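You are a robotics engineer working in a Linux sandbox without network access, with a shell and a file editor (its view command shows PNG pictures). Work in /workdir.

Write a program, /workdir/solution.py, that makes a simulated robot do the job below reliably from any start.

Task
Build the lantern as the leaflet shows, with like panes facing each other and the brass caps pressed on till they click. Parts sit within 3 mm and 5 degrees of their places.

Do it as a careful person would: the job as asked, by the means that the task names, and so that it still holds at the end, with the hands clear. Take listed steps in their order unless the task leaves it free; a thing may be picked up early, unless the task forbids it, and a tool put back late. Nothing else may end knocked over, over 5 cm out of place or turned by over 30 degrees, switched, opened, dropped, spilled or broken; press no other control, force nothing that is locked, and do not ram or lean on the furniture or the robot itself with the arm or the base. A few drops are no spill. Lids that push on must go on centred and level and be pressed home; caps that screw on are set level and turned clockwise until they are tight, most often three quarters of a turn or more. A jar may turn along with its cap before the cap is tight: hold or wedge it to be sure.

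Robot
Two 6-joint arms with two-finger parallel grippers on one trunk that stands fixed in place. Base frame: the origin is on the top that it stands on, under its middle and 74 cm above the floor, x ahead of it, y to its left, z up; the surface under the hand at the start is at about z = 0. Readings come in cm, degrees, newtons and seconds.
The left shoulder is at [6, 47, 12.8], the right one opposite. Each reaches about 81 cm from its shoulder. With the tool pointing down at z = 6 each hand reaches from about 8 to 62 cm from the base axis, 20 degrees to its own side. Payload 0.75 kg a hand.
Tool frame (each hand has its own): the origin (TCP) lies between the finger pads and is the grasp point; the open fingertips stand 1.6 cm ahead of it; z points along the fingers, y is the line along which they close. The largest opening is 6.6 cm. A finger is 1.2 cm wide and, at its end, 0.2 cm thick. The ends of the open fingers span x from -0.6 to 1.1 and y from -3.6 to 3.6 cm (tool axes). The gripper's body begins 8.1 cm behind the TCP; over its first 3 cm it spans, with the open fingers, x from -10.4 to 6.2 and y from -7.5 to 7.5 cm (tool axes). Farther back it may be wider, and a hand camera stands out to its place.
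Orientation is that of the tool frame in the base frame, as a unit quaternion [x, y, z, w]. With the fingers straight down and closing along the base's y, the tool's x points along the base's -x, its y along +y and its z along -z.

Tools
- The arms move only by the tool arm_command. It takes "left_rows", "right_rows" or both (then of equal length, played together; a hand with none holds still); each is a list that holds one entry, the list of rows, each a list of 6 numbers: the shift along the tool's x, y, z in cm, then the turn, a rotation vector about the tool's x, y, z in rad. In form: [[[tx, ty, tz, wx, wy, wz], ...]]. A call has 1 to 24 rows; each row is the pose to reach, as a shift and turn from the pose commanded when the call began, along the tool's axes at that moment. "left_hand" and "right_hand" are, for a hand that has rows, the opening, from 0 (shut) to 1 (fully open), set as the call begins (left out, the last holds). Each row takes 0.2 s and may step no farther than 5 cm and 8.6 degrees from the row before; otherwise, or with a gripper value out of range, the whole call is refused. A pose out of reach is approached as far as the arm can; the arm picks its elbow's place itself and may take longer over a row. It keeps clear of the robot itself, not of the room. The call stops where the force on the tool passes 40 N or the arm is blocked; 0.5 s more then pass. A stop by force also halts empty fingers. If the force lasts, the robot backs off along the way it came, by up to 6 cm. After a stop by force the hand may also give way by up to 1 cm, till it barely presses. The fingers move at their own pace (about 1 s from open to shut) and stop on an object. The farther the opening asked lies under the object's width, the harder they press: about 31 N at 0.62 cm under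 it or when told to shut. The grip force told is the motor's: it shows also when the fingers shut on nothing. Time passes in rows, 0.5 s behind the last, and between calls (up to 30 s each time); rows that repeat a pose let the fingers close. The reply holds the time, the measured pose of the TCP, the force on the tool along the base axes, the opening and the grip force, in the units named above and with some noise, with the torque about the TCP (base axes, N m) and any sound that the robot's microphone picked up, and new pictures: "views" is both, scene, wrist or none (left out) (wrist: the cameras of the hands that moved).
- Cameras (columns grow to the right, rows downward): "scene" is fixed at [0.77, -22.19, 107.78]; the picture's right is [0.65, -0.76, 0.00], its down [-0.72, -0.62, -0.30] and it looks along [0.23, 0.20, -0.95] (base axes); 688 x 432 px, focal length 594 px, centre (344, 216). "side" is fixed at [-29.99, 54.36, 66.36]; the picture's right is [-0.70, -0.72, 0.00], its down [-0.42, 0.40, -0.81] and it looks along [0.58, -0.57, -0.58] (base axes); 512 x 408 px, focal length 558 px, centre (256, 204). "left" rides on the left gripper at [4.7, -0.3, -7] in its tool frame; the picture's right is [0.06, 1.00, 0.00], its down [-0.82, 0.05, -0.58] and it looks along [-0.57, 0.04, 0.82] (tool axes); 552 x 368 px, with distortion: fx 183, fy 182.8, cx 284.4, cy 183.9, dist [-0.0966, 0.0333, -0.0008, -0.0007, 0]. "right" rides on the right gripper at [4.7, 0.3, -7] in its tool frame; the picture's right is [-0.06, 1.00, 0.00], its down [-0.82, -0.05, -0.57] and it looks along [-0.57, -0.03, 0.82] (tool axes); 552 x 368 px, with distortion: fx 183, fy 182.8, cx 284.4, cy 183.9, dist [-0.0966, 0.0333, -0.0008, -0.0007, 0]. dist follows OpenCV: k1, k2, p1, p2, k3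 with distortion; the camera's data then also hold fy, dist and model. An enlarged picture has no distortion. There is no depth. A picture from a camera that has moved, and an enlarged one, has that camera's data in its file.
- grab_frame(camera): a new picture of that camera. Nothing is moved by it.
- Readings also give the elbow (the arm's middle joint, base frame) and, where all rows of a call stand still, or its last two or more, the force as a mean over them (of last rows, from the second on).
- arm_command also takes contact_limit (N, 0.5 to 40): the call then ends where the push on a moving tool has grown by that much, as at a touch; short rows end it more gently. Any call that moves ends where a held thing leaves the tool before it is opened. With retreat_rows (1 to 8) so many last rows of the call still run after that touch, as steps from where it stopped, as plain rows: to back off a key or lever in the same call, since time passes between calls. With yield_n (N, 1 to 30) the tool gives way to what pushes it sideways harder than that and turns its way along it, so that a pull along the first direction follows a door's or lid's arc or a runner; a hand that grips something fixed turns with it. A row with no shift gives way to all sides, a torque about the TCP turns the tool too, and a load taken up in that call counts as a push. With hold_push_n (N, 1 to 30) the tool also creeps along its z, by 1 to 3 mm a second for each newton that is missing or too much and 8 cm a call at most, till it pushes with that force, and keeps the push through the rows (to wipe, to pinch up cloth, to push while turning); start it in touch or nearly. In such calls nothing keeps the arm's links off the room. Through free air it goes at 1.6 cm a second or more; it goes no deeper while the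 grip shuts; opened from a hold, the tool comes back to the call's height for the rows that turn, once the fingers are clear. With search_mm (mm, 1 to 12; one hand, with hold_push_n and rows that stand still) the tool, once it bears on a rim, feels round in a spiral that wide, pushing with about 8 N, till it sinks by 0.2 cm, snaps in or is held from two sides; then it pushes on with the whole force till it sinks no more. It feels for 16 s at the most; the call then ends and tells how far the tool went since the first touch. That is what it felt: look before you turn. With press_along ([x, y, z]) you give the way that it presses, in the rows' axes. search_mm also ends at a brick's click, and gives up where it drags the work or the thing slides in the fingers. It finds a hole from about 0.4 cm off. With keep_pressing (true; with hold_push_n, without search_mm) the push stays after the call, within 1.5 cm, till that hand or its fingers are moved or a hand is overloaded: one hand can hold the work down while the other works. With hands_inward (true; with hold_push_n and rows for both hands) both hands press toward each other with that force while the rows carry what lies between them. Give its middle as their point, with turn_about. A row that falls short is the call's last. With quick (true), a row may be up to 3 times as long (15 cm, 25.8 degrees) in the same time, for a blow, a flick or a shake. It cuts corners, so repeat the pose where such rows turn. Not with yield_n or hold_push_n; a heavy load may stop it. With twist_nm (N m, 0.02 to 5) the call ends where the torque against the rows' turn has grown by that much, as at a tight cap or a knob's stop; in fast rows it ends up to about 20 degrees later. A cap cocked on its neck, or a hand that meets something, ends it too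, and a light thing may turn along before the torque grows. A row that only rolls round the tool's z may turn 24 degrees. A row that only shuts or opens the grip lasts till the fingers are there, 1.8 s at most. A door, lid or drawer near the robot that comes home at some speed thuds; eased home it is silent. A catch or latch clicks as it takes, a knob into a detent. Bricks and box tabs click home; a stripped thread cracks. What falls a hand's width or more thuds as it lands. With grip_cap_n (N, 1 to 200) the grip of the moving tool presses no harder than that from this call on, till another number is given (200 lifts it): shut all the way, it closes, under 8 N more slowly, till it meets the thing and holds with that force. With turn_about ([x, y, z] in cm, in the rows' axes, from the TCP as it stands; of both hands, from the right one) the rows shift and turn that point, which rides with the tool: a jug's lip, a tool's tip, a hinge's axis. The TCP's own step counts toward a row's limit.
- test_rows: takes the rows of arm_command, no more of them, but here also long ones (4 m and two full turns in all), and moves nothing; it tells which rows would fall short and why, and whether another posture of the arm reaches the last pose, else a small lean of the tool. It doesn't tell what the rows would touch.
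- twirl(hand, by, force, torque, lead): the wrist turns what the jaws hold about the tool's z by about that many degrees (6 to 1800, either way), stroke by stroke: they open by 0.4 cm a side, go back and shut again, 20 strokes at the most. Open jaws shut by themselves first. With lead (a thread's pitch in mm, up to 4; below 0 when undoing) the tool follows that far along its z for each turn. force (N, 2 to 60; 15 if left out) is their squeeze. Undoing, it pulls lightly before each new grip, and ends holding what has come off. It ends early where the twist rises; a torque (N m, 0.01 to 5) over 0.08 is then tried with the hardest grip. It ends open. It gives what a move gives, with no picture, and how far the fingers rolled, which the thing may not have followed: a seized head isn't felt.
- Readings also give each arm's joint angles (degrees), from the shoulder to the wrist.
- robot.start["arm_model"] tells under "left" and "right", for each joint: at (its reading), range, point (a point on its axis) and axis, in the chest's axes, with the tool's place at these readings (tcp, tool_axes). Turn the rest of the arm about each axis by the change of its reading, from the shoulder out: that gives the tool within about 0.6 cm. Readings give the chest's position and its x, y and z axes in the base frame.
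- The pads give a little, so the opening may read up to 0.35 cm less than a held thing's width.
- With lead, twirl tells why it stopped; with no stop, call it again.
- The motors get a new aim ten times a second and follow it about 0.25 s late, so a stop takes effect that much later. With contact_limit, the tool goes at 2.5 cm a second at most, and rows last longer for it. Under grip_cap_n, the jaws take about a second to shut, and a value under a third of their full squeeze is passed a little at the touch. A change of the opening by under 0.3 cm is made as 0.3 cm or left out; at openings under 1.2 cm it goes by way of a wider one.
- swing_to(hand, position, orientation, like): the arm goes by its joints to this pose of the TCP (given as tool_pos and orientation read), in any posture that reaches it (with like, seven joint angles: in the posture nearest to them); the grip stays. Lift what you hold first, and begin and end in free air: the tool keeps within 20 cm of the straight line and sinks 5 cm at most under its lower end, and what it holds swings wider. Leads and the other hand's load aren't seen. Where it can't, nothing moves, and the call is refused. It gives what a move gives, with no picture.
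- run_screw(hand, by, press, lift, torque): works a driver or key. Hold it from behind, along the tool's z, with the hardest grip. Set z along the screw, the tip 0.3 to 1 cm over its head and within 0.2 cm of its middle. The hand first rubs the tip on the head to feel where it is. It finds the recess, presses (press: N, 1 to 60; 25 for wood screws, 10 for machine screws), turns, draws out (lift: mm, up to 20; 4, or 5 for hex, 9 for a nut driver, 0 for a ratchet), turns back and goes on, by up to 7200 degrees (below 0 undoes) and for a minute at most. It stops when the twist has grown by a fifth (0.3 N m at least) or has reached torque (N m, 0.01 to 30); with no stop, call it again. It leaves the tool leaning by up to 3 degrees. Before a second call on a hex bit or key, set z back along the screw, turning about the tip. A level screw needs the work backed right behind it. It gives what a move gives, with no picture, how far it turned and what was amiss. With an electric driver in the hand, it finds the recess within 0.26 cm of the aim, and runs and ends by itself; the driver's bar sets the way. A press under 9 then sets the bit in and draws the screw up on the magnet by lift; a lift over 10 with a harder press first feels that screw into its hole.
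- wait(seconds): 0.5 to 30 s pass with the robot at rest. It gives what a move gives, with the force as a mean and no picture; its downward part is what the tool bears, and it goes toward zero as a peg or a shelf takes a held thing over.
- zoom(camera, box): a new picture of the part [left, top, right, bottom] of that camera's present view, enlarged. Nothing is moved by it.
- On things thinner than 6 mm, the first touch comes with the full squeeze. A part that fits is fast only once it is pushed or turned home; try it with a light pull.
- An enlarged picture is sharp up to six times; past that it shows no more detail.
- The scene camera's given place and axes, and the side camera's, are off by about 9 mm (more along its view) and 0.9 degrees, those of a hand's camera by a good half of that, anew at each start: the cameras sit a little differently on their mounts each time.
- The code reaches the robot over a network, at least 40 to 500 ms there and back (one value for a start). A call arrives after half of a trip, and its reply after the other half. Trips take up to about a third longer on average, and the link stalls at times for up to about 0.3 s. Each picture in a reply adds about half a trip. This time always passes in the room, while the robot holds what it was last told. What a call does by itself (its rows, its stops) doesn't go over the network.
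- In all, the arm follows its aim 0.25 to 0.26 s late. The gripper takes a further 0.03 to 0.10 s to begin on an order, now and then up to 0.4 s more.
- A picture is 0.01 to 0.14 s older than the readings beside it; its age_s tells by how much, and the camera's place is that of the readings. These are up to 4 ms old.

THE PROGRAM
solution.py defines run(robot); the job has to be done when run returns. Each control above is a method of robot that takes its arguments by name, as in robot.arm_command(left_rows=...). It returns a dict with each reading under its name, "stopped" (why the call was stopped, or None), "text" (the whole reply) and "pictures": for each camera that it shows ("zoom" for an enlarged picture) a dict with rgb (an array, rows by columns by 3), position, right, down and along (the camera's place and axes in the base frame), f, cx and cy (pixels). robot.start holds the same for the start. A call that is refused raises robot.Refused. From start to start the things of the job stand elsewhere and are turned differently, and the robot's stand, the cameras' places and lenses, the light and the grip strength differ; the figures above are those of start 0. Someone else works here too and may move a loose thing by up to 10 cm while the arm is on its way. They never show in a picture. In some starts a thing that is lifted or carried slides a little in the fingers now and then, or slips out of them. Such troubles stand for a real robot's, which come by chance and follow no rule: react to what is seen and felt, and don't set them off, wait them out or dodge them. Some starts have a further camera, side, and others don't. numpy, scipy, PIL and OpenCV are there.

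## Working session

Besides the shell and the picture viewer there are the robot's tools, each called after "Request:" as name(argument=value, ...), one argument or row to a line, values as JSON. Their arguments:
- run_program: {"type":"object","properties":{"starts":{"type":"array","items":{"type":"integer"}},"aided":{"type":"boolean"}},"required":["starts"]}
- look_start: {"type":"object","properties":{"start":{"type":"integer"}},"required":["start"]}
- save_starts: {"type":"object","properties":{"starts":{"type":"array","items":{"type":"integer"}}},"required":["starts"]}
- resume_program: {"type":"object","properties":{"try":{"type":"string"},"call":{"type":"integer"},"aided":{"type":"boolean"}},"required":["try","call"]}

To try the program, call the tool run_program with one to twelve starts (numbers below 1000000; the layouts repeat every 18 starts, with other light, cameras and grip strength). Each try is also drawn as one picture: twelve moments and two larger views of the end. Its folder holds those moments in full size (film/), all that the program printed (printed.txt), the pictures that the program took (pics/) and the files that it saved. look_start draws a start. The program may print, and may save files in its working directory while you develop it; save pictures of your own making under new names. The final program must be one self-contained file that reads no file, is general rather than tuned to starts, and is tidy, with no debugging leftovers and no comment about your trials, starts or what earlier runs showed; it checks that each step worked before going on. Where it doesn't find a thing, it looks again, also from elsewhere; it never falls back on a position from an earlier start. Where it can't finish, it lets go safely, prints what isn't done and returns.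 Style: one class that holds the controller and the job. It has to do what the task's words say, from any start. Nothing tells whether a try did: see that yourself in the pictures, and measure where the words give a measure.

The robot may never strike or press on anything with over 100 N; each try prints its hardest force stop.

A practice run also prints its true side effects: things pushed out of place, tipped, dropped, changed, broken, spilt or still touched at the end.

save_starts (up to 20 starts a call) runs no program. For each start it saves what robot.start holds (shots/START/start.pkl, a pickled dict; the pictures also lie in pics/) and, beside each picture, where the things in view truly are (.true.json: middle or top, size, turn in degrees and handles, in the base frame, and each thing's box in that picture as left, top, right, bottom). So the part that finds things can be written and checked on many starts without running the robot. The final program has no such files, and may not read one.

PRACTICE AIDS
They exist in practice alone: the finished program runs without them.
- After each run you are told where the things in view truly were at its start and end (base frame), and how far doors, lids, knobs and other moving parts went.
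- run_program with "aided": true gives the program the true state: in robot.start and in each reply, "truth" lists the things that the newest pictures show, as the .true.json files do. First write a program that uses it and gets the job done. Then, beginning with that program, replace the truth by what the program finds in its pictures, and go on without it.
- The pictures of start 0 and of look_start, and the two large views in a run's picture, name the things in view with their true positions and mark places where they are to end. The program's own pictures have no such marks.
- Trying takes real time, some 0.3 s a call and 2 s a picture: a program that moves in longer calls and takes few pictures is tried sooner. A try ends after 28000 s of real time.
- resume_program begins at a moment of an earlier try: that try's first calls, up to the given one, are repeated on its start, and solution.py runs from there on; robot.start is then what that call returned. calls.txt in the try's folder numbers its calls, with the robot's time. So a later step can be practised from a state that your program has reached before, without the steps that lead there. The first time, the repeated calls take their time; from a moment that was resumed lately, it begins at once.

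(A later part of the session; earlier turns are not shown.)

```bash
cd /workdir/src; cat d_arm.py e_control.py
```

```text
# ---------------------------------------------------------------- the arms

SHOULDER = np.array([6.0, 47.0, 12.8])
UPPER_ARM, FOREARM, WRIST_TO_TCP = np.array([5.955, 0.0, 30.0]), 30.0, 19.98
JOINT_RANGE = np.array([[-110, -70, 24, -125, 12, -170], [110, 66, 165, 125, 122, 170]], float)
FULL_OPENING = 6.6
STIFFNESS = np.array([0.75, 3.6, 3.6, 1.0, 1.0, 1.0])  # N m per degree
HAND_CENTRE = np.array([-1.5, 0.0, -13.0])

# Weight and friction keep each joint behind its aim. The factors of `lead_terms` are learnt while
# the arms move; they start from these values and deviations.
LEAD_FACTORS = np.array([[0.02, 0, 0.13, 0], [0.17, -0.0305, 0.28, 0.0164], [-0.05, -0.013, 0.25, 0.006],
                         [0.03, -0.045, 0.11, 0], [0.02, -0.038, 0.13, 0], [0, 0, 0.06, 0]])
LEAD_DEVIATIONS = np.array([[0.05, 0, 0.05, 0], [0.2, 0.008, 0.15, 0.005], [0.15, 0.006, 0.1, 0.004],
                            [0.06, 0.015, 0.05, 0.005], [0.06, 0.015, 0.05, 0.005], [0.05, 0.01, 0.04, 0]])

# An arm's calibration: joint offsets, sag of shoulder and elbow, then the shift and turn of the
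# arm's foot and of its camera. These are their deviations before anything has been seen.
CALIBRATION_PRIOR = np.r_[1.6, 1.1, 1.1, 3.5, 1.6, 3.0, 0.3, 0.3, 2.0, 2.0, 0.4, 0.15, 0.15, 0.5, [0.5] * 3, [0.5] * 3]

LINK_SHAPES = [
    shape([box((-8, 6), (-6, 6), (-10, 4))], grain=3),
    shape([box((-2.5, 2.5), (-5, 5), (0, 30)), box((-2.5, 9), (-5.5, 5.5), (25, 33.5))], grain=3),
    shape([box((-3, 3), (-5, 5), (0, 12)), box((-2.8, 2.8), (-3.5, 3.5), (12, 32))], grain=2),
    shape([box((-3.8, 2.8), (-7.5, 7.5), (-10.5, -7.5)), box((2.8, 6.2), (-1.2, 1.2), (-10, -7.4)),
           box((-11.5, -3.8), (-2.4, 2.4), (-14.5, -9.3)), box((-4.2, 2.2), (-3.2, 3.2), (-22, -10.5))], grain=1.2),
]
FINGERS = [shape([hull([(x, side * y, z) for xs, ys, z in (((-0.6, 0.6), (0, 0.25), 1.55),
                                                           ((-3.0, 2.2), (0.6, 2.6), -5.5),
                                                           ((-3.0, 2.2), (0.8, 2.8), -7.5))
                        for x in xs for y in ys])], grain=0.5) for side in (-1, 1)]
FIXED_ROBOT = shape([turned((5.5, 0), (5.5, 7)), hull(np.vstack([ring(3, 7, sides=8), ring(3, 60, (-15, 0), 8)]))]
                    + [hull(np.vstack([ring(11.5, z, (6, y), 8) for z in (0, 3)])) for y in (-47, 47)], grain=2)


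def stack_poses(R, p):
    T = np.zeros(np.broadcast_shapes(R.shape[:-2], p.shape[:-1]) + (4, 4))
    T[..., :3, :3], T[..., :3, 3], T[..., 3, 3] = R, p, 1
    return T


def small_poses(x):
    """Poses from shifts and small turns in degrees."""
    return stack_poses(spin(0, x[..., 3]) @ spin(1, x[..., 4]) @ spin(2, x[..., 5]), x[..., :3])


def link_poses(side, q):
    """Turret, upper arm, forearm and tool as seen from the shoulder; side is -1 for the left arm."""
    q = np.asarray(q, float)
    turret = spin(2, side * q[..., 0])
    upper = turret @ spin(1, q[..., 1])
    fore = upper @ spin(1, q[..., 2])
    tool = fore @ spin(2, side * q[..., 3]) @ spin(1, q[..., 4]) @ spin(2, side * q[..., 5])
    elbow = upper @ UPPER_ARM
    tcp = elbow + FOREARM * fore[..., 2] + WRIST_TO_TCP * tool[..., 2]
    return [stack_poses(R, p) for R, p in ((turret, 0 * tcp), (upper, 0 * tcp), (fore, elbow), (tool, tcp))]


def tool_jacobian(side, q):
    """Shift (cm) and turn (rad) of the tool for a degree of each joint."""
    return offset(link_poses(side, q + 0.01 * np.eye(6))[3], link_poses(side, q)[3]).T * 100


def joint_angles(side, T):
    """The joints for tool poses seen from the shoulder, with the elbow up; NaN where out of reach."""
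    x, y, z = np.moveaxis(T[..., :3, 3] - WRIST_TO_TCP * T[..., :3, 2], -1, 0)
    upper, crank = np.linalg.norm(UPPER_ARM), np.arctan2(UPPER_ARM[0], UPPER_ARM[2])
    cosine = (x * x + y * y + z * z - upper ** 2 - FOREARM ** 2) / (2 * upper * FOREARM)
    bend = np.arccos(np.where(abs(cosine) < 1, cosine, np.nan))
    swing = np.degrees(np.arctan2(y, x))
    lift = np.degrees(np.arctan2(np.hypot(x, y), z) - crank
                      - np.arctan2(FOREARM * np.sin(bend), upper + FOREARM * np.cos(bend)))
    elbow = np.degrees(bend + crank)
    M = spin(1, -lift - elbow) @ spin(2, -swing) @ T[..., :3, :3]
    wrist = np.degrees([np.arctan2(M[..., 1, 2], M[..., 0, 2]), np.arccos(np.clip(M[..., 2, 2], -1, 1)),
                        np.arctan2(M[..., 2, 1], -M[..., 2, 0])])
    return np.stack([side * swing, lift, elbow, side * wrist[0], wrist[1], side * wrist[2]], -1)


def leverage(q):
    """How far ahead the wrist is of the shoulder and of the elbow."""
    lift, pitch = np.radians(q[..., 1]), np.radians(q[..., 1] + q[..., 2])
    fore = FOREARM * np.sin(pitch)
    return UPPER_ARM[0] * np.cos(lift) + UPPER_ARM[2] * np.sin(lift) + fore, fore


def joint_errors(q, calibration):
    """True joint angles minus those that are read."""
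    reach, fore = leverage(q)
    return (calibration[..., :6] + np.eye(6)[1] * (calibration[..., 6] * (reach - 40) / 20)[..., None]
            + np.eye(6)[2] * (calibration[..., 7] * (fore - 28) / 20)[..., None])


def lever_arms(side, q, point=HAND_CENTRE):
    """How far a point of the tool sinks for a radian of each joint: the lever of a weight there."""
    height = (link_poses(side, q[..., None, :] + np.vstack([np.zeros(6), 0.01 * np.eye(6)]))[3] @ np.r_[point, 1])[..., 2]
    return (height[..., :1] - height[..., 1:]) / np.radians(0.01)


def lead_terms(side, q, directions):
    """What the lead of an aim over its joint depends on, for joints that move in these directions."""
    lever = lever_arms(side, q)
    return np.stack([np.ones_like(lever), lever, directions + 0 * lever, directions * abs(lever)], -1)


def strain(q):
    """How awkward postures are: stretched, near a joint's end or with a straight wrist."""
    low, high = JOINT_RANGE
    ease = np.minimum((q - low) / (10, 10, 25, 50, 25, 15), (high - q) / (10, 10, 10, 50, 10, 15))
    cost = (np.maximum(1 - ease, 0) ** 2).sum(-1)
    return np.where((ease >= 0).all(-1), cost, np.inf)


def gap_between(a, b, limit):
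    """The least distance between two bodies, negative where they overlap, and the limit at most."""
    for one, other in ((a, b), (b, a)):
        relative = inverse(other.T) @ one.T
        centre, points = apply(relative, one.shape.centre), None
        for solid in other.shape.solids:
            if depth_outside(solid, centre) < one.shape.radius + limit:
                points = apply(relative, one.shape.points) if points is None else points
                limit = min(limit, depth_outside(solid, points).min())
    return limit


def least_gap(these, those, limit):
    if these and those:
        centres = [np.array([apply(b.T, b.shape.centre) for b in group]) for group in (these, those)]
        apart = (np.linalg.norm(centres[0][:, None] - centres[1], axis=2)
                 - np.add.outer([b.shape.radius for b in these], [b.shape.radius for b in those]))
        for i, j in np.argwhere(apart < limit):
            limit = gap_between(these[i], those[j], limit)
    return limit


# ---------------------------------------------------------------- the job

class LanternBuilder:
    """Drives both arms, keeps track of the kit and builds the lantern."""

    def __init__(self, robot):
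        self.robot = robot
        self.lenses = robot.start["pictures"]
        self.rng = np.random.default_rng(0)
        self.arms = [self.new_arm(name, side) for name, side in zip(HANDS, (-1, 1))]
        self.bodies = []
        self.cameras = {}
        self.board_colours = {}
        self.robot_pose = np.eye(4)
        self.heard = ""
        self.candle, self.lid, *self.caps = map(new_part, ["candle", "lid"] + ["cap"] * 4)
        self.posts = {}
        self.read(robot.start)

    def new_arm(self, name, side):
        start = self.robot.start
        tool = pose(Rotation.from_quat(start[name + "_orientation"]).as_matrix(), start[name + "_tool_pos"])
        return Record(name=name, side=side, shoulder=pose(None, SHOULDER * (1, -side, 1)), q=None, aim=None,
                      factors=LEAD_FACTORS.copy(), factor_doubt=np.diag(LEAD_DEVIATIONS.ravel() ** 2),
                      width=FULL_OPENING, held=None, grip=None, sightings=[],
                      mount=inverse(tool) @ camera_pose(start["pictures"][name]),
                      calibration=np.zeros(len(CALIBRATION_PRIOR)), doubt=np.diag(CALIBRATION_PRIOR ** 2))

    def other(self, arm):
        return self.arms[arm is self.arms[0]]

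    # ------------------------------------------------------------ readings and kinematics

    def read(self, reply):
        """Takes in a reply. The tool's pose is told more finely than the joints, so both are used."""
        self.heard += reply["text"].lower()
        weights = 1 / np.r_[[0.012] * 3, [0.0009] * 3]
        for arm in self.arms:
            q = np.delete(np.array(reply[arm.name + "_joint angles"], float), 2)
            told = pose(Rotation.from_quat(reply[arm.name + "_orientation"]).as_matrix(),
                        reply[arm.name + "_tool_pos"])
            J = tool_jacobian(arm.side, q) * weights[:, None]
            miss = offset(told, arm.shoulder @ link_poses(arm.side, q)[3]) * weights
            arm.q = q + np.linalg.solve(J.T @ J + np.eye(6) / 0.035 ** 2, J.T @ miss)
            arm.width = reply[arm.name + "_width"]
            arm.force = np.array(reply[arm.name + "_wrist_force"])
            if arm.held:
                arm.held.T = self.tool(arm) @ arm.grip
                if arm.width < 0.4 * HANDLING[arm.held.kind].width:
                    arm.held.lost, arm.held = True, None

    def foot(self, arm, calibration):
        return self.robot_pose @ arm.shoulder @ small_poses(calibration[..., 8:14])

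    def links(self, arm, q=None, calibration=None):
        q = arm.q if q is None else q
        calibration = arm.calibration if calibration is None else calibration
        foot = self.foot(arm, calibration)
        return [foot @ T for T in link_poses(arm.side, q + joint_errors(q, calibration))]

    def tool(self, arm, q=None):
        """Where the tool truly is at these joint readings."""
        return self.links(arm, q)[3]

    def eye(self, arm, q, calibration):
        return self.links(arm, q, calibration)[3] @ arm.mount @ small_poses(calibration[..., 14:])

    def solve(self, arm, T):
        """The joint readings at which the tool truly has these poses."""
        true = joint_angles(arm.side, inverse(self.foot(arm, arm.calibration)) @ T)
        return true - joint_errors(true - arm.calibration[:6], arm.calibration)

    # ------------------------------------------------------------ moving

    def send(self, arm, aims, opening=None):
        """Plays joint aims as rows. Tells whether they all ran."""
        poses, last = [link_poses(arm.side, arm.aim)[3]], arm.aim
        for aim in aims:
            step = offset(link_poses(arm.side, aim)[3], poses[-1])
            count = int(max(np.linalg.norm(step[:3]) / 4.6, np.degrees(np.linalg.norm(step[3:])) / 8.2)) + 1
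            poses += list(link_poses(arm.side, np.linspace(last, aim, count + 1)[1:])[3])
            last = aim
        hand = {} if opening is None else {arm.name + "_hand": float(np.clip(opening / FULL_OPENING, 0, 1))}
        for first in range(0, len(poses) - 1, 24):
            rows = offset(inverse(poses[first]) @ np.array(poses[first + 1:first + 25]), np.eye(4))
            reply = self.robot.arm_command(**{arm.name + "_rows": [rows.tolist()]}, **hand)
            self.read(reply)
            hand = {}
            if reply["stopped"] or "out of reach" in reply["text"]:
                self.take_aim(arm, arm.q)
                return False
        arm.aim = last
        return True

    def aims_for(self, arm, q, directions):
        """The aims that bring the joints to q when they move in these directions (0: at rest)."""
        aims = q + (lead_terms(arm.side, q, directions) * arm.factors).sum(-1)
        if arm.held:
            weight = 0.0981 * HANDLING[arm.held.kind].mass
            aims -= weight * lever_arms(arm.side, q, apply(arm.grip, arm.held.shape.centre)) / STIFFNESS
        return aims

    def take_aim(self, arm, q):
        """Rows count from the commanded pose; a swing to a posture close by makes that pose known."""
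        aim = self.aims_for(arm, q, np.zeros(6))
        T = arm.shoulder @ link_poses(arm.side, aim)[3]
        try:
            self.read(self.robot.swing_to(hand=arm.name, position=T[:3, 3].tolist(),
                                          orientation=Rotation.from_matrix(T[:3, :3]).as_quat().tolist(),
                                          like=np.insert(aim, 2, 0).tolist()))
        except self.robot.Refused:
            aim = self.aims_for(arm, arm.q, np.zeros(6))
        arm.aim = aim

    def follow(self, arm, path, opening=None, touching=False):
        """Leads the joints along a path, each aim running ahead by what friction holds back."""
        start = trailing = arm.q
        directions = []
        for q in path:
            trailing = np.clip(trailing, q - 0.03, q + 0.03)
            directions.append((q - trailing) / 0.03)
        aims = list(self.aims_for(arm, np.array(path), np.array(directions)))
        done = self.send(arm, aims + aims[-1:], opening)
        if done and not touching:
            self.learn_leads(arm, start, path[-1], directions[-1])
        return done

    def learn_leads(self, arm, start, goal, directions):
        """Updates the lead factors from where the joints have come to rest in free air."""
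        moved = arm.q - start
        directions = np.where(abs(goal - start) > 0.08, directions, np.where(abs(moved) > 0.12, np.sign(moved), 0))
        used = np.flatnonzero(abs(directions) > 0.9)
        arm.factor_doubt += np.kron(np.eye(6), np.diag([0.02 + 0.05 * min(abs(moved).max() / 30, 1), 0, 0, 0]) ** 2)
        H = (np.eye(6)[:, :, None] * lead_terms(arm.side, arm.q, directions)).reshape(6, 24)[used]
        miss = (arm.aim - self.aims_for(arm, arm.q, directions))[used]
        wobble = np.linalg.inv(tool_jacobian(arm.side, arm.q))[used, 3:] * np.radians(0.22)
        S = H @ arm.factor_doubt @ H.T + wobble @ wobble.T + 0.07 ** 2 * np.eye(len(used))
        if len(used) and miss @ np.linalg.solve(S, miss) < 60:
            gain = np.linalg.solve(S, H @ arm.factor_doubt).T
            arm.factors += (gain @ miss).reshape(6, 4)
            arm.factor_doubt -= gain @ H @ arm.factor_doubt

    def set_fingers(self, arm, opening):
        return self.send(arm, [arm.aim] * 3, opening)

    def glide(self, arm, T, pace=1.0, opening=None, touching=False):
        """Moves the tool in a straight line, by pace cm a row. Tells whether it could."""
        start = self.tool(arm)
        step = offset(T, start)
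        count = int(max(np.linalg.norm(step[:3]), np.degrees(np.linalg.norm(step[3:])) / 3) / pace) + 1
        path = self.solve(arm, np.array([nudged(start, step * (k + 1) / count) for k in range(count)]))
        if not np.isfinite(path).all() or abs(np.diff(np.vstack([arm.q, path]), axis=0)).max() > 25:
            return False
        return self.follow(arm, path, opening, touching)

    def settle(self, arm, T, point=(0, 0, 0), within=0.1, rounds=4, pace=0.6):
        """Glides to T, and again till this point of the tool is where T wants it. Tells the miss."""
        goal = T
        for _ in range(rounds):
            if not self.glide(arm, goal, pace):
                return np.inf
            now = self.tool(arm)
            miss = apply(T, point) - apply(now, point)
            askew = np.degrees(np.linalg.norm(offset(T, now)[3:])) > 1.0
            if np.linalg.norm(miss * (1, 1, 0.5)) < within and not askew:
                break
            goal = T if askew else shifted(now, miss)
        return np.linalg.norm(miss * (1, 1, 0.5))

    def arm_bodies(self, arm, q=None, width=None):
        """The links from the turret out, then the two fingers."""
        links = self.links(arm, q)
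        half = (arm.width if width is None else width) / 2
        return ([Record(shape=s, T=T) for s, T in zip(LINK_SHAPES, links)]
                + [Record(shape=s, T=links[3] @ at(0, side * half, 0)) for s, side in zip(FINGERS, (-1, 1))])

    def surroundings(self, arm):
        return self.without(arm.held) + self.arm_bodies(self.other(arm))

    def clearance(self, arm, q, things, limit, width=None):
        """Room between the things and the arm in this posture, with what it holds."""
        parts = self.arm_bodies(arm, q, width)[2:]
        if arm.held:
            parts.append(Record(shape=arm.held.shape, T=parts[1].T @ arm.grip))
        return least_gap(parts, things, limit)

    def home(self, arm):
        return np.array([-8.0, -32.0, 118.0, 0.0, 72.0, 0.0])

    def route(self, arm, goal, margin):
        """Postures to pass on the way to the goal that keep the margin, or None."""
        things = self.surroundings(arm)
        ends = [(self.tool(arm, q)[:3, 3], self.clearance(arm, q, things, margin)) for q in (arm.q, goal)]

        def clear(a, b):
            count = int(self.effort(arm, a, b) * 2.5) + 2
            for q in sorted(np.linspace(a, b, count + 1)[1:], key=lambda q: abs(q - (a + b) / 2).sum()):
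                place = self.tool(arm, q)[:3, 3]
                need = min(margin, *(gap - 0.3 + 0.2 * np.linalg.norm(place - end) for end, gap in ends))
                if self.clearance(arm, q, things, need) < need:
                    return False
            return True

        def raised(q, lift, fold):
            return np.clip(q + (0, -lift, fold, 0, 0, 0), JOINT_RANGE[0] - 5, JOINT_RANGE[1] + 3)

        ways = [[]]
        for lift, fold in ((7, 0), (14, 0), (20, 12), (28, 5), (35, 30)):
            first, second = raised(arm.q, lift, fold), raised(goal, lift, fold)
            ways += [[(first + second) / 2], [first, second]]
        ways += [[self.home(arm)], [raised(arm.q, 14, 0), self.home(arm), raised(goal, 14, 0)]]
        for _ in range(40):
            ways.append([raised(q + self.rng.normal(size=6) * (12, 0, 0, 15, 15, 30), *self.rng.uniform(-5, 35, 2))
                         for q in (arm.q, goal)])
        for way in ways:
            stops = [arm.q, *way, goal]
            if all(clear(a, b) for a, b in zip(stops, stops[1:])):
                return stops
        return None

    def effort(self, arm, a, b):
        """The rows that a move by the joints takes at full pace."""
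        T = link_poses(arm.side, np.linspace(a, b, 9))[3]
        steps = offset(T[1:], T[:-1])
        return 8 * max(np.linalg.norm(steps[:, :3], axis=1).max() / 3.8,
                       np.degrees(np.linalg.norm(steps[:, 3:], axis=1)).max() / 7.5, abs(b - a).max() / 80)

    def travel(self, arm, goal, margin=2.5, opening=None):
        """Takes the arm through free air to a posture, sending the other arm home if it is in the way."""
        other = self.other(arm)
        crowded = self.clearance(arm, goal, self.arm_bodies(other), 3) < 3
        stops = None if crowded else self.route(arm, goal, margin)
        if stops is None and abs(other.q - self.home(other)).max() > 5:
            self.go_through(other, self.route(other, self.home(other), margin))
        return self.go_through(arm, stops or self.route(arm, goal, margin) or self.route(arm, goal, margin / 2), opening)

    def go_through(self, arm, stops, opening=None):
        if stops is None:
            return False
        path = []
        for a, b in zip(stops, stops[1:]):
            count = int(self.effort(arm, a, b)) + 4
            pace = np.minimum(np.minimum(np.arange(count) + 1, count - np.arange(count)), 3)
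            path += list(a + np.outer(np.cumsum(pace) / pace.sum(), b - a))
        return self.follow(arm, path, opening)
```

```bash
cd /workdir/src; cat f_looking.py g_finding.py h_planning.py
```

```text
    # ------------------------------------------------------------ looking

    def add(self, kind, T):
        self.bodies.append(new_part(kind, T))
        return self.bodies[-1]

    def all_of(self, kind):
        return [b for b in self.bodies if b.kind == kind]

    def without(self, *parts):
        return [b for b in self.bodies if not any(b is part for part in parts)]

    def eye_jacobian(self, arm, q):
        """The camera's poses in these postures, and how they change with the calibration."""
        count = len(arm.calibration)
        T = self.eye(arm, q[:, None], arm.calibration + np.vstack([np.zeros(count), 1e-3 * np.eye(count)]))
        steps = offset(T[:, 1:].reshape(-1, 4, 4), np.repeat(T[:, 0], count, 0))
        return T[:, 0], steps.reshape(len(q), count, 6).transpose(0, 2, 1) * 1e3

    def camera(self, name, q=None):
        """The pose of a camera and its covariance."""
        if name not in HANDS:
            return self.cameras[name].T, self.cameras[name].covariance
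        arm = self.arms[HANDS.index(name)]
        (T,), (J,) = self.eye_jacobian(arm, (arm.q if q is None else q)[None])
        return T, J @ arm.doubt @ J.T + spread(0.08, 0.15)

    def look(self, name, points=None, most=6.0):
        """A picture, enlarged up to `most` times so that it just holds the points."""
        lens = self.lenses[name]
        size = np.array(lens["rgb"].shape[1::-1], float)
        middle, factor = size / 2, 1.0
        if points is not None:
            local = apply(inverse(self.camera(name)[0]), points)
            uv = np.clip(local[:, :2] / np.maximum(local[:, 2:], 0.1), -1.6, 1.6)
            k1, k2 = lens["dist"][:2] if "dist" in lens else (0, 0)
            r2 = (uv * uv).sum(1, keepdims=True)
            uv = np.clip(uv * (1 + k1 * r2 + k2 * r2 * r2) * lens["f"] + (lens["cx"], lens["cy"]), 0, size)
            middle = (uv.min(0) + uv.max(0)) / 2
            factor = np.clip((size / (np.ptp(uv, axis=0) + 8)).min(), 1, most)
        half = size / factor / 2
        middle = np.clip(middle, half, size - half)
        reply = self.robot.zoom(camera=name, box=np.r_[middle - half, middle + half].round().astype(int).tolist())
        return self.view_of(name, reply["pictures"]["zoom"])

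    def view_of(self, name, picture):
        q = self.arms[HANDS.index(name)].q if name in HANDS else None
        view = make_view(picture, *self.camera(name, q))
        view.name, view.q, view.prior = name, q, view.T
        for arm in self.arms:
            if arm.name == name:
                view.riders = [Record(shape=b.shape, T=inverse(view.T) @ b.T) for b in self.arm_bodies(arm)]
            else:
                view.blockers += self.arm_bodies(arm)
        return view

    def scenery(self):
        return [b for b in self.bodies if b.kind not in ("robot", "table")]

    def edge_groups(self, views, bodies, step):
        """The visible edges of the bodies, as `search_edges` takes them."""
        groups = []
        for view in views:
            found = [edge_geometry(view, b.T, *visible_edges(view, b, self.without(b) + [b], step, -20)) for b in bodies]
            groups.append((view, np.vstack([f[0] for f in found]), np.vstack([f[2] for f in found])))
        return groups

    def register(self, view):
        """Finds a camera that may be well off its expected pose. Tells whether the kit was found."""
        landmarks = [b for b in self.bodies if b.kind in ("board", "base", "frame", "post", "pane")]
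        view.blockers += [b for b in self.bodies if not any(b is m for m in landmarks + view.blockers)]
        points, shades = shade_chart()
        shown = in_picture(view, points, -50) & ~hidden(view.T[:3, 3], points, landmarks + view.blockers)
        best = Record(match=-1)
        for _ in range(3):
            view.T = view.prior
            covariance = view.covariance
            if np.trace(covariance[:3, :3]) > 0.6 ** 2 and shown.sum() > 40:
                step = search_shades(view, points[shown], shades[shown], view.T[:3, 3], covariance, self.rng)
                view.T, covariance = nudged_against(view.T, step), spread(0.5, 0.8)
            step = search_edges(self.edge_groups([view], landmarks, 14), view.T[:3, 3], covariance, self.rng)
            view.T = nudged_against(view.T, step)
            adjust([view], landmarks, [], (6, 4, 3, 2, 1.5, 1.2, 1.2))
            if view.match > best.match:
                best = Record(T=view.T, match=view.match, count=view.count, fitted=view.fitted)
            if view.match > 0.55:
                break
        vars(view).update(vars(best))
        bare = points[(shades == 1) & in_picture(view, points)]
        column, row = project(view, bare[~unseen(view, bare, self.bodies)]).astype(int).T
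        if len(row) > 30:
            self.board_colours.setdefault(view.name, []).append(np.median(colour_terms(view.rgb[row, column]), 0))
        return view.match > 0.5 and view.count > 200

    def learn(self, view):
        """Improves a camera's calibration from a picture in which the kit was found well."""
        if view.match < 0.35 or view.count < 100:
            return
        if view.name not in HANDS:
            self.cameras[view.name] = Record(T=view.T, covariance=view.fitted + spread(0.1, 0.06))
            return
        arm = self.arms[HANDS.index(view.name)]
        arm.sightings.append((view.q, view.T, np.linalg.inv(4 * view.fitted + spread(0.05, 0.1))))
        q, seen, weights = map(np.array, zip(*arm.sightings))
        for _ in range(3):
            T, J = self.eye_jacobian(arm, q)
            miss = offset(seen, T)
            surprise = np.einsum("ni,nij,nj->n", miss, weights, miss)
            W = weights / (1 + surprise / (20 + 2 * np.median(surprise)))[:, None, None]
            arm.doubt = np.linalg.inv(np.diag(CALIBRATION_PRIOR ** -2.0) + (J.transpose(0, 2, 1) @ W @ J).sum(0))
            arm.calibration = arm.calibration + arm.doubt @ (np.einsum("nia,nij,nj->a", J, W, miss)
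                                                             - arm.calibration / CALIBRATION_PRIOR ** 2)

    def find_board(self):
        """Finds the board in the first pictures and from then on keeps all places in its frame."""
        self.add("board", np.eye(4))
        self.base = self.add("base", at(0, 0, MAT_TOP))
        self.frame = self.add("frame", FRAME_REST)
        for kind, rack in (("post", POST_RACK), ("pane", PANE_RACK)):
            for T in rack:
                self.add(kind, T)
        pictures = {name: p for name, p in self.lenses.items() if name not in HANDS}
        best = None
        for x, y, yaw in itertools.product((28, 38), (-10, 0), (0,)):
            self.robot_pose = inverse(at(x, y, 0, yaw))
            self.cameras["scene"] = Record(T=self.robot_pose @ camera_pose(pictures["scene"]),
                                           covariance=spread(0.8, 0.7))
            view = self.view_of("scene", pictures["scene"])
            points, shades = shade_chart()
            shown = ~hidden(view.T[:3, 3], points, self.bodies + view.blockers)
            guess = inverse(nudged(np.eye(4), search_shades(view, points[shown], shades[shown], np.zeros(3),
                                                            spread((5, 5, 0), (0, 0, 8)), self.rng)))
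            self.robot_pose = guess @ self.robot_pose
            self.cameras["scene"].T = guess @ view.T
            view = self.view_of("scene", pictures["scene"])
            self.register(view)
            if best is None or view.match > best.view.match:
                best = Record(view=view, robot_pose=self.robot_pose)
            if view.match > 0.55:
                break
        self.robot_pose = best.robot_pose
        self.learn(best.view)
        views = [best.view]
        for name in pictures.keys() - {"scene"}:
            self.cameras[name] = Record(T=self.robot_pose @ camera_pose(pictures[name]), covariance=spread(1.2, 0.8))
            view = self.view_of(name, pictures[name])
            if self.register(view):
                self.learn(view)
                views.append(view)
            else:
                del self.cameras[name]
        self.bodies += [Record(kind="robot", shape=FIXED_ROBOT, T=self.robot_pose),
                        Record(kind="table", shape=TABLE, T=np.eye(4))]
        self.leaflet = self.add("leaflet", at(18.5, 0, 0))
        self.measure(views, [(self.leaflet, spread((2.5, 3.5, 0.05), (0.05, 0.5, 4)))])

    def measure(self, views, doubts):
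        """Fits the cameras and some bodies, given with their covariances, to the pictures."""
        for view in views:
            view.blockers += [b for b in self.bodies if b.kind in ("robot", "table")]
        for body, covariance in doubts:
            body.prior, body.covariance = body.T, covariance
        for body, covariance in doubts:
            if np.trace(covariance[:3, :3]) > 0.2 ** 2:
                groups = self.edge_groups(views, [body], 7)
                body.T = nudged(body.T, search_edges(groups, body.T[:3, 3], covariance, self.rng))
        adjust(views, self.scenery(), [body for body, _ in doubts])

    def viewpoints(self, arm, target, distances, slants):
        """Postures that show the target clear of the fingers, slanted by these angles from above."""
        mount = pose(spin(0, -20)) @ inverse(arm.mount @ small_poses(arm.calibration[14:]))
        T = np.array([pose(leaning(azimuth, slant, 90 + roll), target) @ at(0, 0, -distance) @ mount
                      for azimuth in range(0, 360, 20) for slant in slants for distance in distances
                      for roll in range(0, 360, 30)])
        q = self.solve(arm, T)
        return q[strain(q) < 1]

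    def survey(self, arm, target):
        """Looks at a place from the posture that tells most about the arm's calibration."""
        options = self.viewpoints(arm, np.r_[target, BOARD_TOP], (33, 38), (10, 25, 40))
        _, J = self.eye_jacobian(arm, options)
        gain = np.linalg.slogdet(J @ arm.doubt @ J.transpose(0, 2, 1) + spread(0.1, 0.2))[1]
        margin = 3.5 if len(arm.sightings) > 1 else 6.0
        things = self.bodies
        for q in options[np.argsort(3 * strain(options) + abs(options - arm.q).max(1) / 60 - gain)]:
            if self.clearance(arm, q, things, margin) >= margin and self.travel(arm, q, margin, FULL_OPENING):
                view = self.look(arm.name)
                if self.register(view):
                    self.learn(view)
                return [view]
        return []

    def calibrate(self, arm):
        """Lets a hand look over its side of the board till its pictures agree with its joints."""
        views = []
        places = [(x, -arm.side * y) for x, y in ((0, 3), (0, 12), (-12, 8), (2, 28), (8, 3), (-3, 0))]
        for turn, place in enumerate(places * 3):
            views += self.survey(arm, place)
            if turn >= len(places) - 1:
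                priors = [self.camera(arm.name, view.q) for view in views]
                arm.sightings = []
                for view, (T, covariance) in zip(views, priors):
                    view.prior, view.covariance = T, covariance + spread(0.15, 0.25)
                    if self.register(view) and np.linalg.norm(offset(view.T, T)[:3]) < 1:
                        self.learn(view)
                if len(arm.sightings) >= 5:
                    break
        self.travel(arm, self.home(arm))
        return views if len(arm.sightings) >= 5 else []


    # ------------------------------------------------------------ finding parts

    def tint_map(self, view, tint):
        return tinted(view, tint, np.median(self.board_colours.get(view.name) or self.board_colours["scene"], 0))

    def tint_share(self, part, views, tint=None):
        """The share of the part's telling points that show its tint."""
        points, found = apply(part.T, LOOKS[part.kind].points), [[]]
        for view in views if tint or part.tint else ():
            shown = in_picture(view, points) & ~unseen(view, points, self.without(part))
            column, row = project(view, points[shown]).astype(int).T
            found.append(self.tint_map(view, tint or part.tint)[row, column])
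        found = np.concatenate(found)
        return found.sum() / (len(found) + 1)

    def overviews(self):
        """Fresh pictures of the table: from the fixed cameras first, then from hands that go round it."""
        for arm in self.arms:
            self.travel(arm, self.home(arm), opening=FULL_OPENING)
        fields = [np.array(list(itertools.product((-30, 25), (y - 17, y + 17), (2,)))) for y in (-38, -8, 22)]
        views = [self.look(name, field) for name in self.cameras for field in fields]
        for view in views:
            self.measure([view], [])
        yield views
        for places in (((11, 0), (-14, 5), (15, 26), (-12, 30)), ((0, 0), (0, 14), (5, 42), (-22, 18), (-24, -6))):
            views = []
            for arm in self.arms:
                for x, y in places:
                    views += self.survey(arm, (x, -arm.side * y))
                self.travel(arm, self.home(arm))
            yield views

    def traces(self, part, views):
        """Places where the part's tint shows and nothing that is known explains it, the clearest first."""
        corner, cell, areas = np.array([-40.0, -70.0]), 0.5, np.zeros((150, 260), np.float32)
        height = 3.0 if part.kind in ("candle", "lid") else 1.0
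        colourful = [b for b in self.bodies if b.kind not in FLOORS]
        for view in views:
            uv = 2 * np.argwhere(self.tint_map(view, part.tint)[::2, ::2])[:, ::-1]
            stride = len(uv) // 4000 + 1
            rays = np.c_[(uv[::stride] - view.centre) / view.f, np.ones(len(uv[::stride]))] @ view.T[:3, :3].T
            rays = rays[unit(rays)[:, 2] < -0.45]
            rays = rays[~hidden(view.T[:3, 3], view.T[:3, 3] - rays * view.T[2, 3] / rays[:, 2:], colourful, 0.5)]
            seen = np.zeros_like(areas)
            for level in {BOARD_TOP / 2, 3.6, self.frame.T[2, 3] + FRAME_HEIGHT if self.frame.placed else 3.6}:
                depth = (level + height - view.T[2, 3]) / rays[:, 2]
                points = view.T[:3, 3] + depth[:, None] * rays
                index = np.floor((points[:, :2] - corner) / cell).astype(int)
                keep = np.flatnonzero((depth > 5) & ((index >= 0) & (index < areas.shape)).all(1))
                keep = keep[abs(floor_under(points[keep], self.bodies) - level) < 1]
                keep = keep[~unseen(view, points[keep], self.bodies)]
                np.add.at(seen, tuple(index[keep].T), stride * (2 * depth[keep] / view.f) ** 2)
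            areas += cv2.GaussianBlur(np.minimum(seen, 0.5), (0, 0), 3 if part.kind in ("candle", "pane") else 1.5)
        places = []
        while len(places) < 5 and areas.max() > 0.025:
            i, j = np.unravel_index(areas.argmax(), areas.shape)
            places.append(corner + (np.array([i, j]) + 0.5) * cell)
            cv2.circle(areas, (int(j), int(i)), 6, 0, -1)
        return places

    def outlines(self, part, views):
        """For a part without a tint of its own: the place near its last one where its edges fit best."""
        last = part.T
        guesses = [T for step in itertools.product((-8, -4, 0, 4, 8), repeat=2)
                   for T in self.resting(part, last[:2, 3] + step)[:1]]
        self.likeliest(part, views, guesses, spread((2, 2, 0.4), (2, 2, 25)))
        found, part.T = part.T, last
        return [found]

    def resting(self, part, place):
        """The poses in which a part may lie with its telling points at the place."""
        looks, poses = LOOKS[part.kind], []
        for tilt in looks.tilts:
            for heading in range(0, 360 if tilt or part.kind not in ROUND else 1, 30):
                R = spin(2, heading) @ spin(0, tilt)
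                T = pose(R, np.r_[place, 40] - R @ looks.points.mean(0))
                points = apply(T, part.shape.points)
                floor = floor_under(points, [b for b in self.bodies if b.kind in FLOORS])
                levels = np.percentile(floor, (15, 85), method="nearest")
                poses += [shifted(T, (level - points[:, 2].min()) * UP) for level in levels[int(np.ptp(levels) < 0.5):]]
        return poses

    def likeliest(self, part, views, guesses, doubt):
        """Gives the part the pose that fits best, starting from each guess. Tells how well it fits."""
        steady = [Record(**{**vars(view), "prior": view.T, "covariance": view.fitted,
                            "blockers": view.blockers + self.without(part)}) for view in views]
        results = []
        for T in guesses:
            part.T = part.prior = T
            part.covariance = about(doubt, -T[:3, :3] @ LOOKS[part.kind].points.mean(0))
            part.T = nudged(T, search_edges(self.edge_groups(views, [part], 7), T[:3, 3], part.covariance, self.rng))
            for view, original in zip(steady, views):
                view.T = original.T
            adjust(steady, [part], [part], (3, 2, 1.5, 1.2))
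            afloat = max(abs(least_gap([part], self.without(part), 2.0)) - 0.3, 0)
            results.append((part.match * min(part.count / 30, 1) + 0.3 * (self.tint_share(part, views) - afloat), part.T))
        score, part.T = max(results, key=lambda result: result[0])
        return score

    def examine(self, part, guesses, doubt):
        """Looks from two sides for the part in one of these poses. Tells whether it is there."""
        points = np.vstack([apply(T, part.shape.points[::len(part.shape.points) // 12]) for T in guesses])
        middle = points.mean(0)
        frame = np.array(list(itertools.product(*zip(points.min(0) - 1.5, points.max(0) + 1.5))))
        sights = (points + middle) / 2
        views = self.pictures_of(sights, frame, self.cameras)
        self.bodies.append(part)
        part.T = guesses[0]
        for arm in sorted(self.arms, key=lambda arm: arm.side * middle[1]) * 2:
            if sum(view.name in HANDS for view in views) == 0 or len(views) < 2:
                if self.post_hand(arm, sights, views[-1].T[:3, 3] if views else middle, (30, 42, 55), without=part):
                    views.append(self.look(arm.name, frame + 2 * np.sign(frame - middle)))
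        self.bodies = self.without(part)
        if not views:
            return False
        self.measure(views, [])
        self.bodies.append(part)
        self.likeliest(part, views, guesses, doubt)
        part.lost = self.likeliest(part, views, [part.T], spread(0.15, 4)) < (0.65 if part.tint else 0.45)
        if part.lost:
            self.bodies = self.without(part)
        return not part.lost

    def search(self, part, guesses=(), views=()):
        """Looks for a part where it is likely to be, then all over the table. Tells whether it was found."""
        self.bodies = self.without(part)
        if any(self.examine(part, [T], spread((0.3, 0.3, 0.2), 3)) for T in guesses):
            return True
        for pictures in itertools.chain([views], self.overviews()):
            if part.tint:
                trials = (self.resting(part, place) for place in self.traces(part, pictures))
            else:
                trials = [self.outlines(part, pictures)] if pictures else []
            if any(self.examine(part, poses, spread((0.6, 0.6, 0.3), (7, 7, 12))) for poses in trials):
                return True
        return False
    # ------------------------------------------------------------ planning

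    def grasps(self, part):
        """Tool poses in the part's frame, with how far each leans from the part's axis."""
        handling = HANDLING[part.kind]
        up = part.T[2, :3]
        downhill = np.degrees(np.arctan2(-up[1], -up[0]))
        lying = up[2] < 0.7
        anyhow = downhill + (np.array([0, -10, 10]) if lying else np.arange(0, 360, 15))
        leans = (0, 15, 28, 38, 46, 53, 60) + ((68, 78, 90, 100, 112, 125) if lying else ())
        options = [(pose(leaning(azimuth, lean, roll), point) @ at(0, 0, -handling.ahead), lean)
                   for point, azimuths in handling.pads for azimuth in azimuths or anyhow
                   for lean in leans for roll in (0, 180) if lean or not roll]
        return np.array([G for G, _ in options]), np.array([lean for _, lean in options], float)

    def stations(self, part, T, rise):
        """Tool poses round a grasp at T: the grasp itself, drawn back, and lifted."""
        lifted = T.copy()
        lifted[..., 2, 3] += rise
        return T, T @ at(0, 0, -HANDLING[part.kind].back), lifted

    def room(self, arm, part, T, rise, opening, things):
        """The least room that the hand has at a grasp's stations; fingers may come closer."""
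        gap = 2.0
        grasp, back, lifted = self.stations(part, T, rise)
        for station in (grasp, back, (grasp + back) / 2, lifted):
            parts = self.arm_bodies(arm, self.solve(arm, station), opening)
            gap = least_gap(parts[4:], things, gap - 0.7) + 0.7
            gap = least_gap(parts[2:4], things, gap)
            gap = least_gap(parts[3:4], parts[:2], gap + 2) - 2
            if gap < 0.75:
                break
        return gap

    def plan(self, part, goals, rise, start=None):
        """The best arm and grasp to take the part to one of the goals, which it comes down on from `rise` above."""
        handling = HANDLING[part.kind]
        start = part.T if start is None else start
        grasps, leans = self.grasps(Record(kind=part.kind, T=start))
        goals = np.array(goals)
        lift = min(handling.sink, 2.0) + 1.5
        options = []
        for arm in self.arms:
            picks, puts = start @ grasps, goals[:, None] @ grasps
            costs = [np.max([strain(self.solve(arm, T)) for T in self.stations(part, poses, height)], 0)
                     for poses, height in ((picks, lift), (puts, rise))]
            off_middle = np.linalg.norm((grasps @ (0, 0, handling.ahead, 1))[:, :2], axis=1)
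            total = costs[0] + costs[1] + np.minimum(leans / 45, 1.4) ** 2 + 0.1 * off_middle
            for tried, grasp in part.misses:
                total += 0.8 * (tried is arm) * (np.linalg.norm(offset(grasps, grasp)[:, 3:], axis=1) < 0.5)
            options += [(total[k, g], arm, k, g) for k, g in np.argwhere(np.isfinite(total))]
        options.sort(key=lambda option: option[0])
        best, rooms = None, {}
        things = self.without(part)
        for cost, arm, k, g in options:
            if best and cost >= best.cost:
                break
            for T, height, opening in ((start @ grasps[g], lift, handling.wide), (goals[k] @ grasps[g], rise, handling.loose)):
                key = arm.name, opening, T.round(2).tobytes()
                if key not in rooms:
                    rooms[key] = self.room(arm, part, T, height, opening, things)
                cost += 0.6 * (2 - rooms[key]) ** 2 if rooms[key] >= 0.75 else np.inf
                if cost == np.inf:
                    break
            if cost < (best.cost if best else np.inf):
                best = Record(cost=cost, arm=arm, grasp=grasps[g], goal=goals[k], lift=lift)
        if best and np.linalg.norm((best.goal - start)[:2, 3]) < 2:
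            best.lift = max(lift, best.goal[2, 3] + rise - start[2, 3])
        return best

    def turns(self, part, T):
        """The poses in which the part would sit at T just as well."""
        step = 15 if part.kind in ROUND else {"post": 360, "pane": 180, "frame": 90}[part.kind]
        return [T @ at(0, 0, 0, yaw) for yaw in range(0, 360, step)]

    def post_hand(self, arm, points, other_eye, slants, coming=(), without=None):
        """Takes a free hand to where it sees the points from another side than the other eye does."""
        target = points.mean(0)
        options = np.vstack([arm.q, self.viewpoints(arm, target, (19, 25, 32), slants)])
        screens = self.without(without) + self.arm_bodies(self.other(arm))
        taken = unit(target - other_eye)
        scores, shares = [], {}
        for k, (q, T) in enumerate(zip(options, self.eye(arm, options, arm.calibration))):
            key = T[:3, 3].round(1).tobytes()
            if key not in shares:
                shares[key] = 1 - hidden(T[:3, 3], points, screens).mean()
            sight = target - T[:3, 3]
            useful = angle_between(sight, T[:3, :3] @ spin(0, 20)[:, 2]) < 22 and shares[key] > 0.1
            scores.append(useful * (20 + 6 * shares[key] - np.linalg.norm(sight) / 14 - strain(q)
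                                    - abs(angle_between(sight, -UP) - slants[1]) / 30 - 2 * (unit(sight) @ taken) ** 4
                                    - abs(q - arm.q).max() / 90 + 0.2 * (k == 0)))
        things = self.surroundings(arm) + list(coming)
        for k in np.argsort(np.nan_to_num(scores))[::-1][:150]:
            if scores[k] > 0 and self.clearance(arm, options[k], things, 3.0, FULL_OPENING) >= 3.0:
                if k == 0 or self.go_through(arm, self.route(arm, options[k], 2.5), FULL_OPENING):
                    return True
        return False

    def watch(self, arm, points, postures):
        """Posts the other hand where it sees the points, clear of the arm's coming postures."""
        other = self.other(arm)
        coming = [b for q in postures for b in self.arm_bodies(arm, q)]
        if not self.post_hand(other, points, self.camera(arm.name)[0][:3, 3], (45, 58, 70), coming, arm.held):
            if self.clearance(other, other.q, coming, 3.0) < 3.0:
                self.travel(other, self.home(other))

    def pictures_of(self, points, frame, names=None, without=None):
        """Pictures that hold the frame, from the cameras that see a good part of the points."""
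        views = []
        screens = self.without(without) + [b for arm in self.arms for b in self.arm_bodies(arm)]
        for name in (*HANDS, *self.cameras) if names is None else names:
            T, lens = self.camera(name)[0], self.lenses[name]
            probe = Record(T=T, f=lens["f"], centre=np.array([lens["cx"], lens["cy"]]),
                           size=np.array(lens["rgb"].shape[1::-1]))
            shown = in_picture(probe, points) & ~hidden(T[:3, 3], points, screens)
            if shown.mean() > (0.15 if name in HANDS else 0.5):
                views.append(self.look(name, frame))
        return views
```

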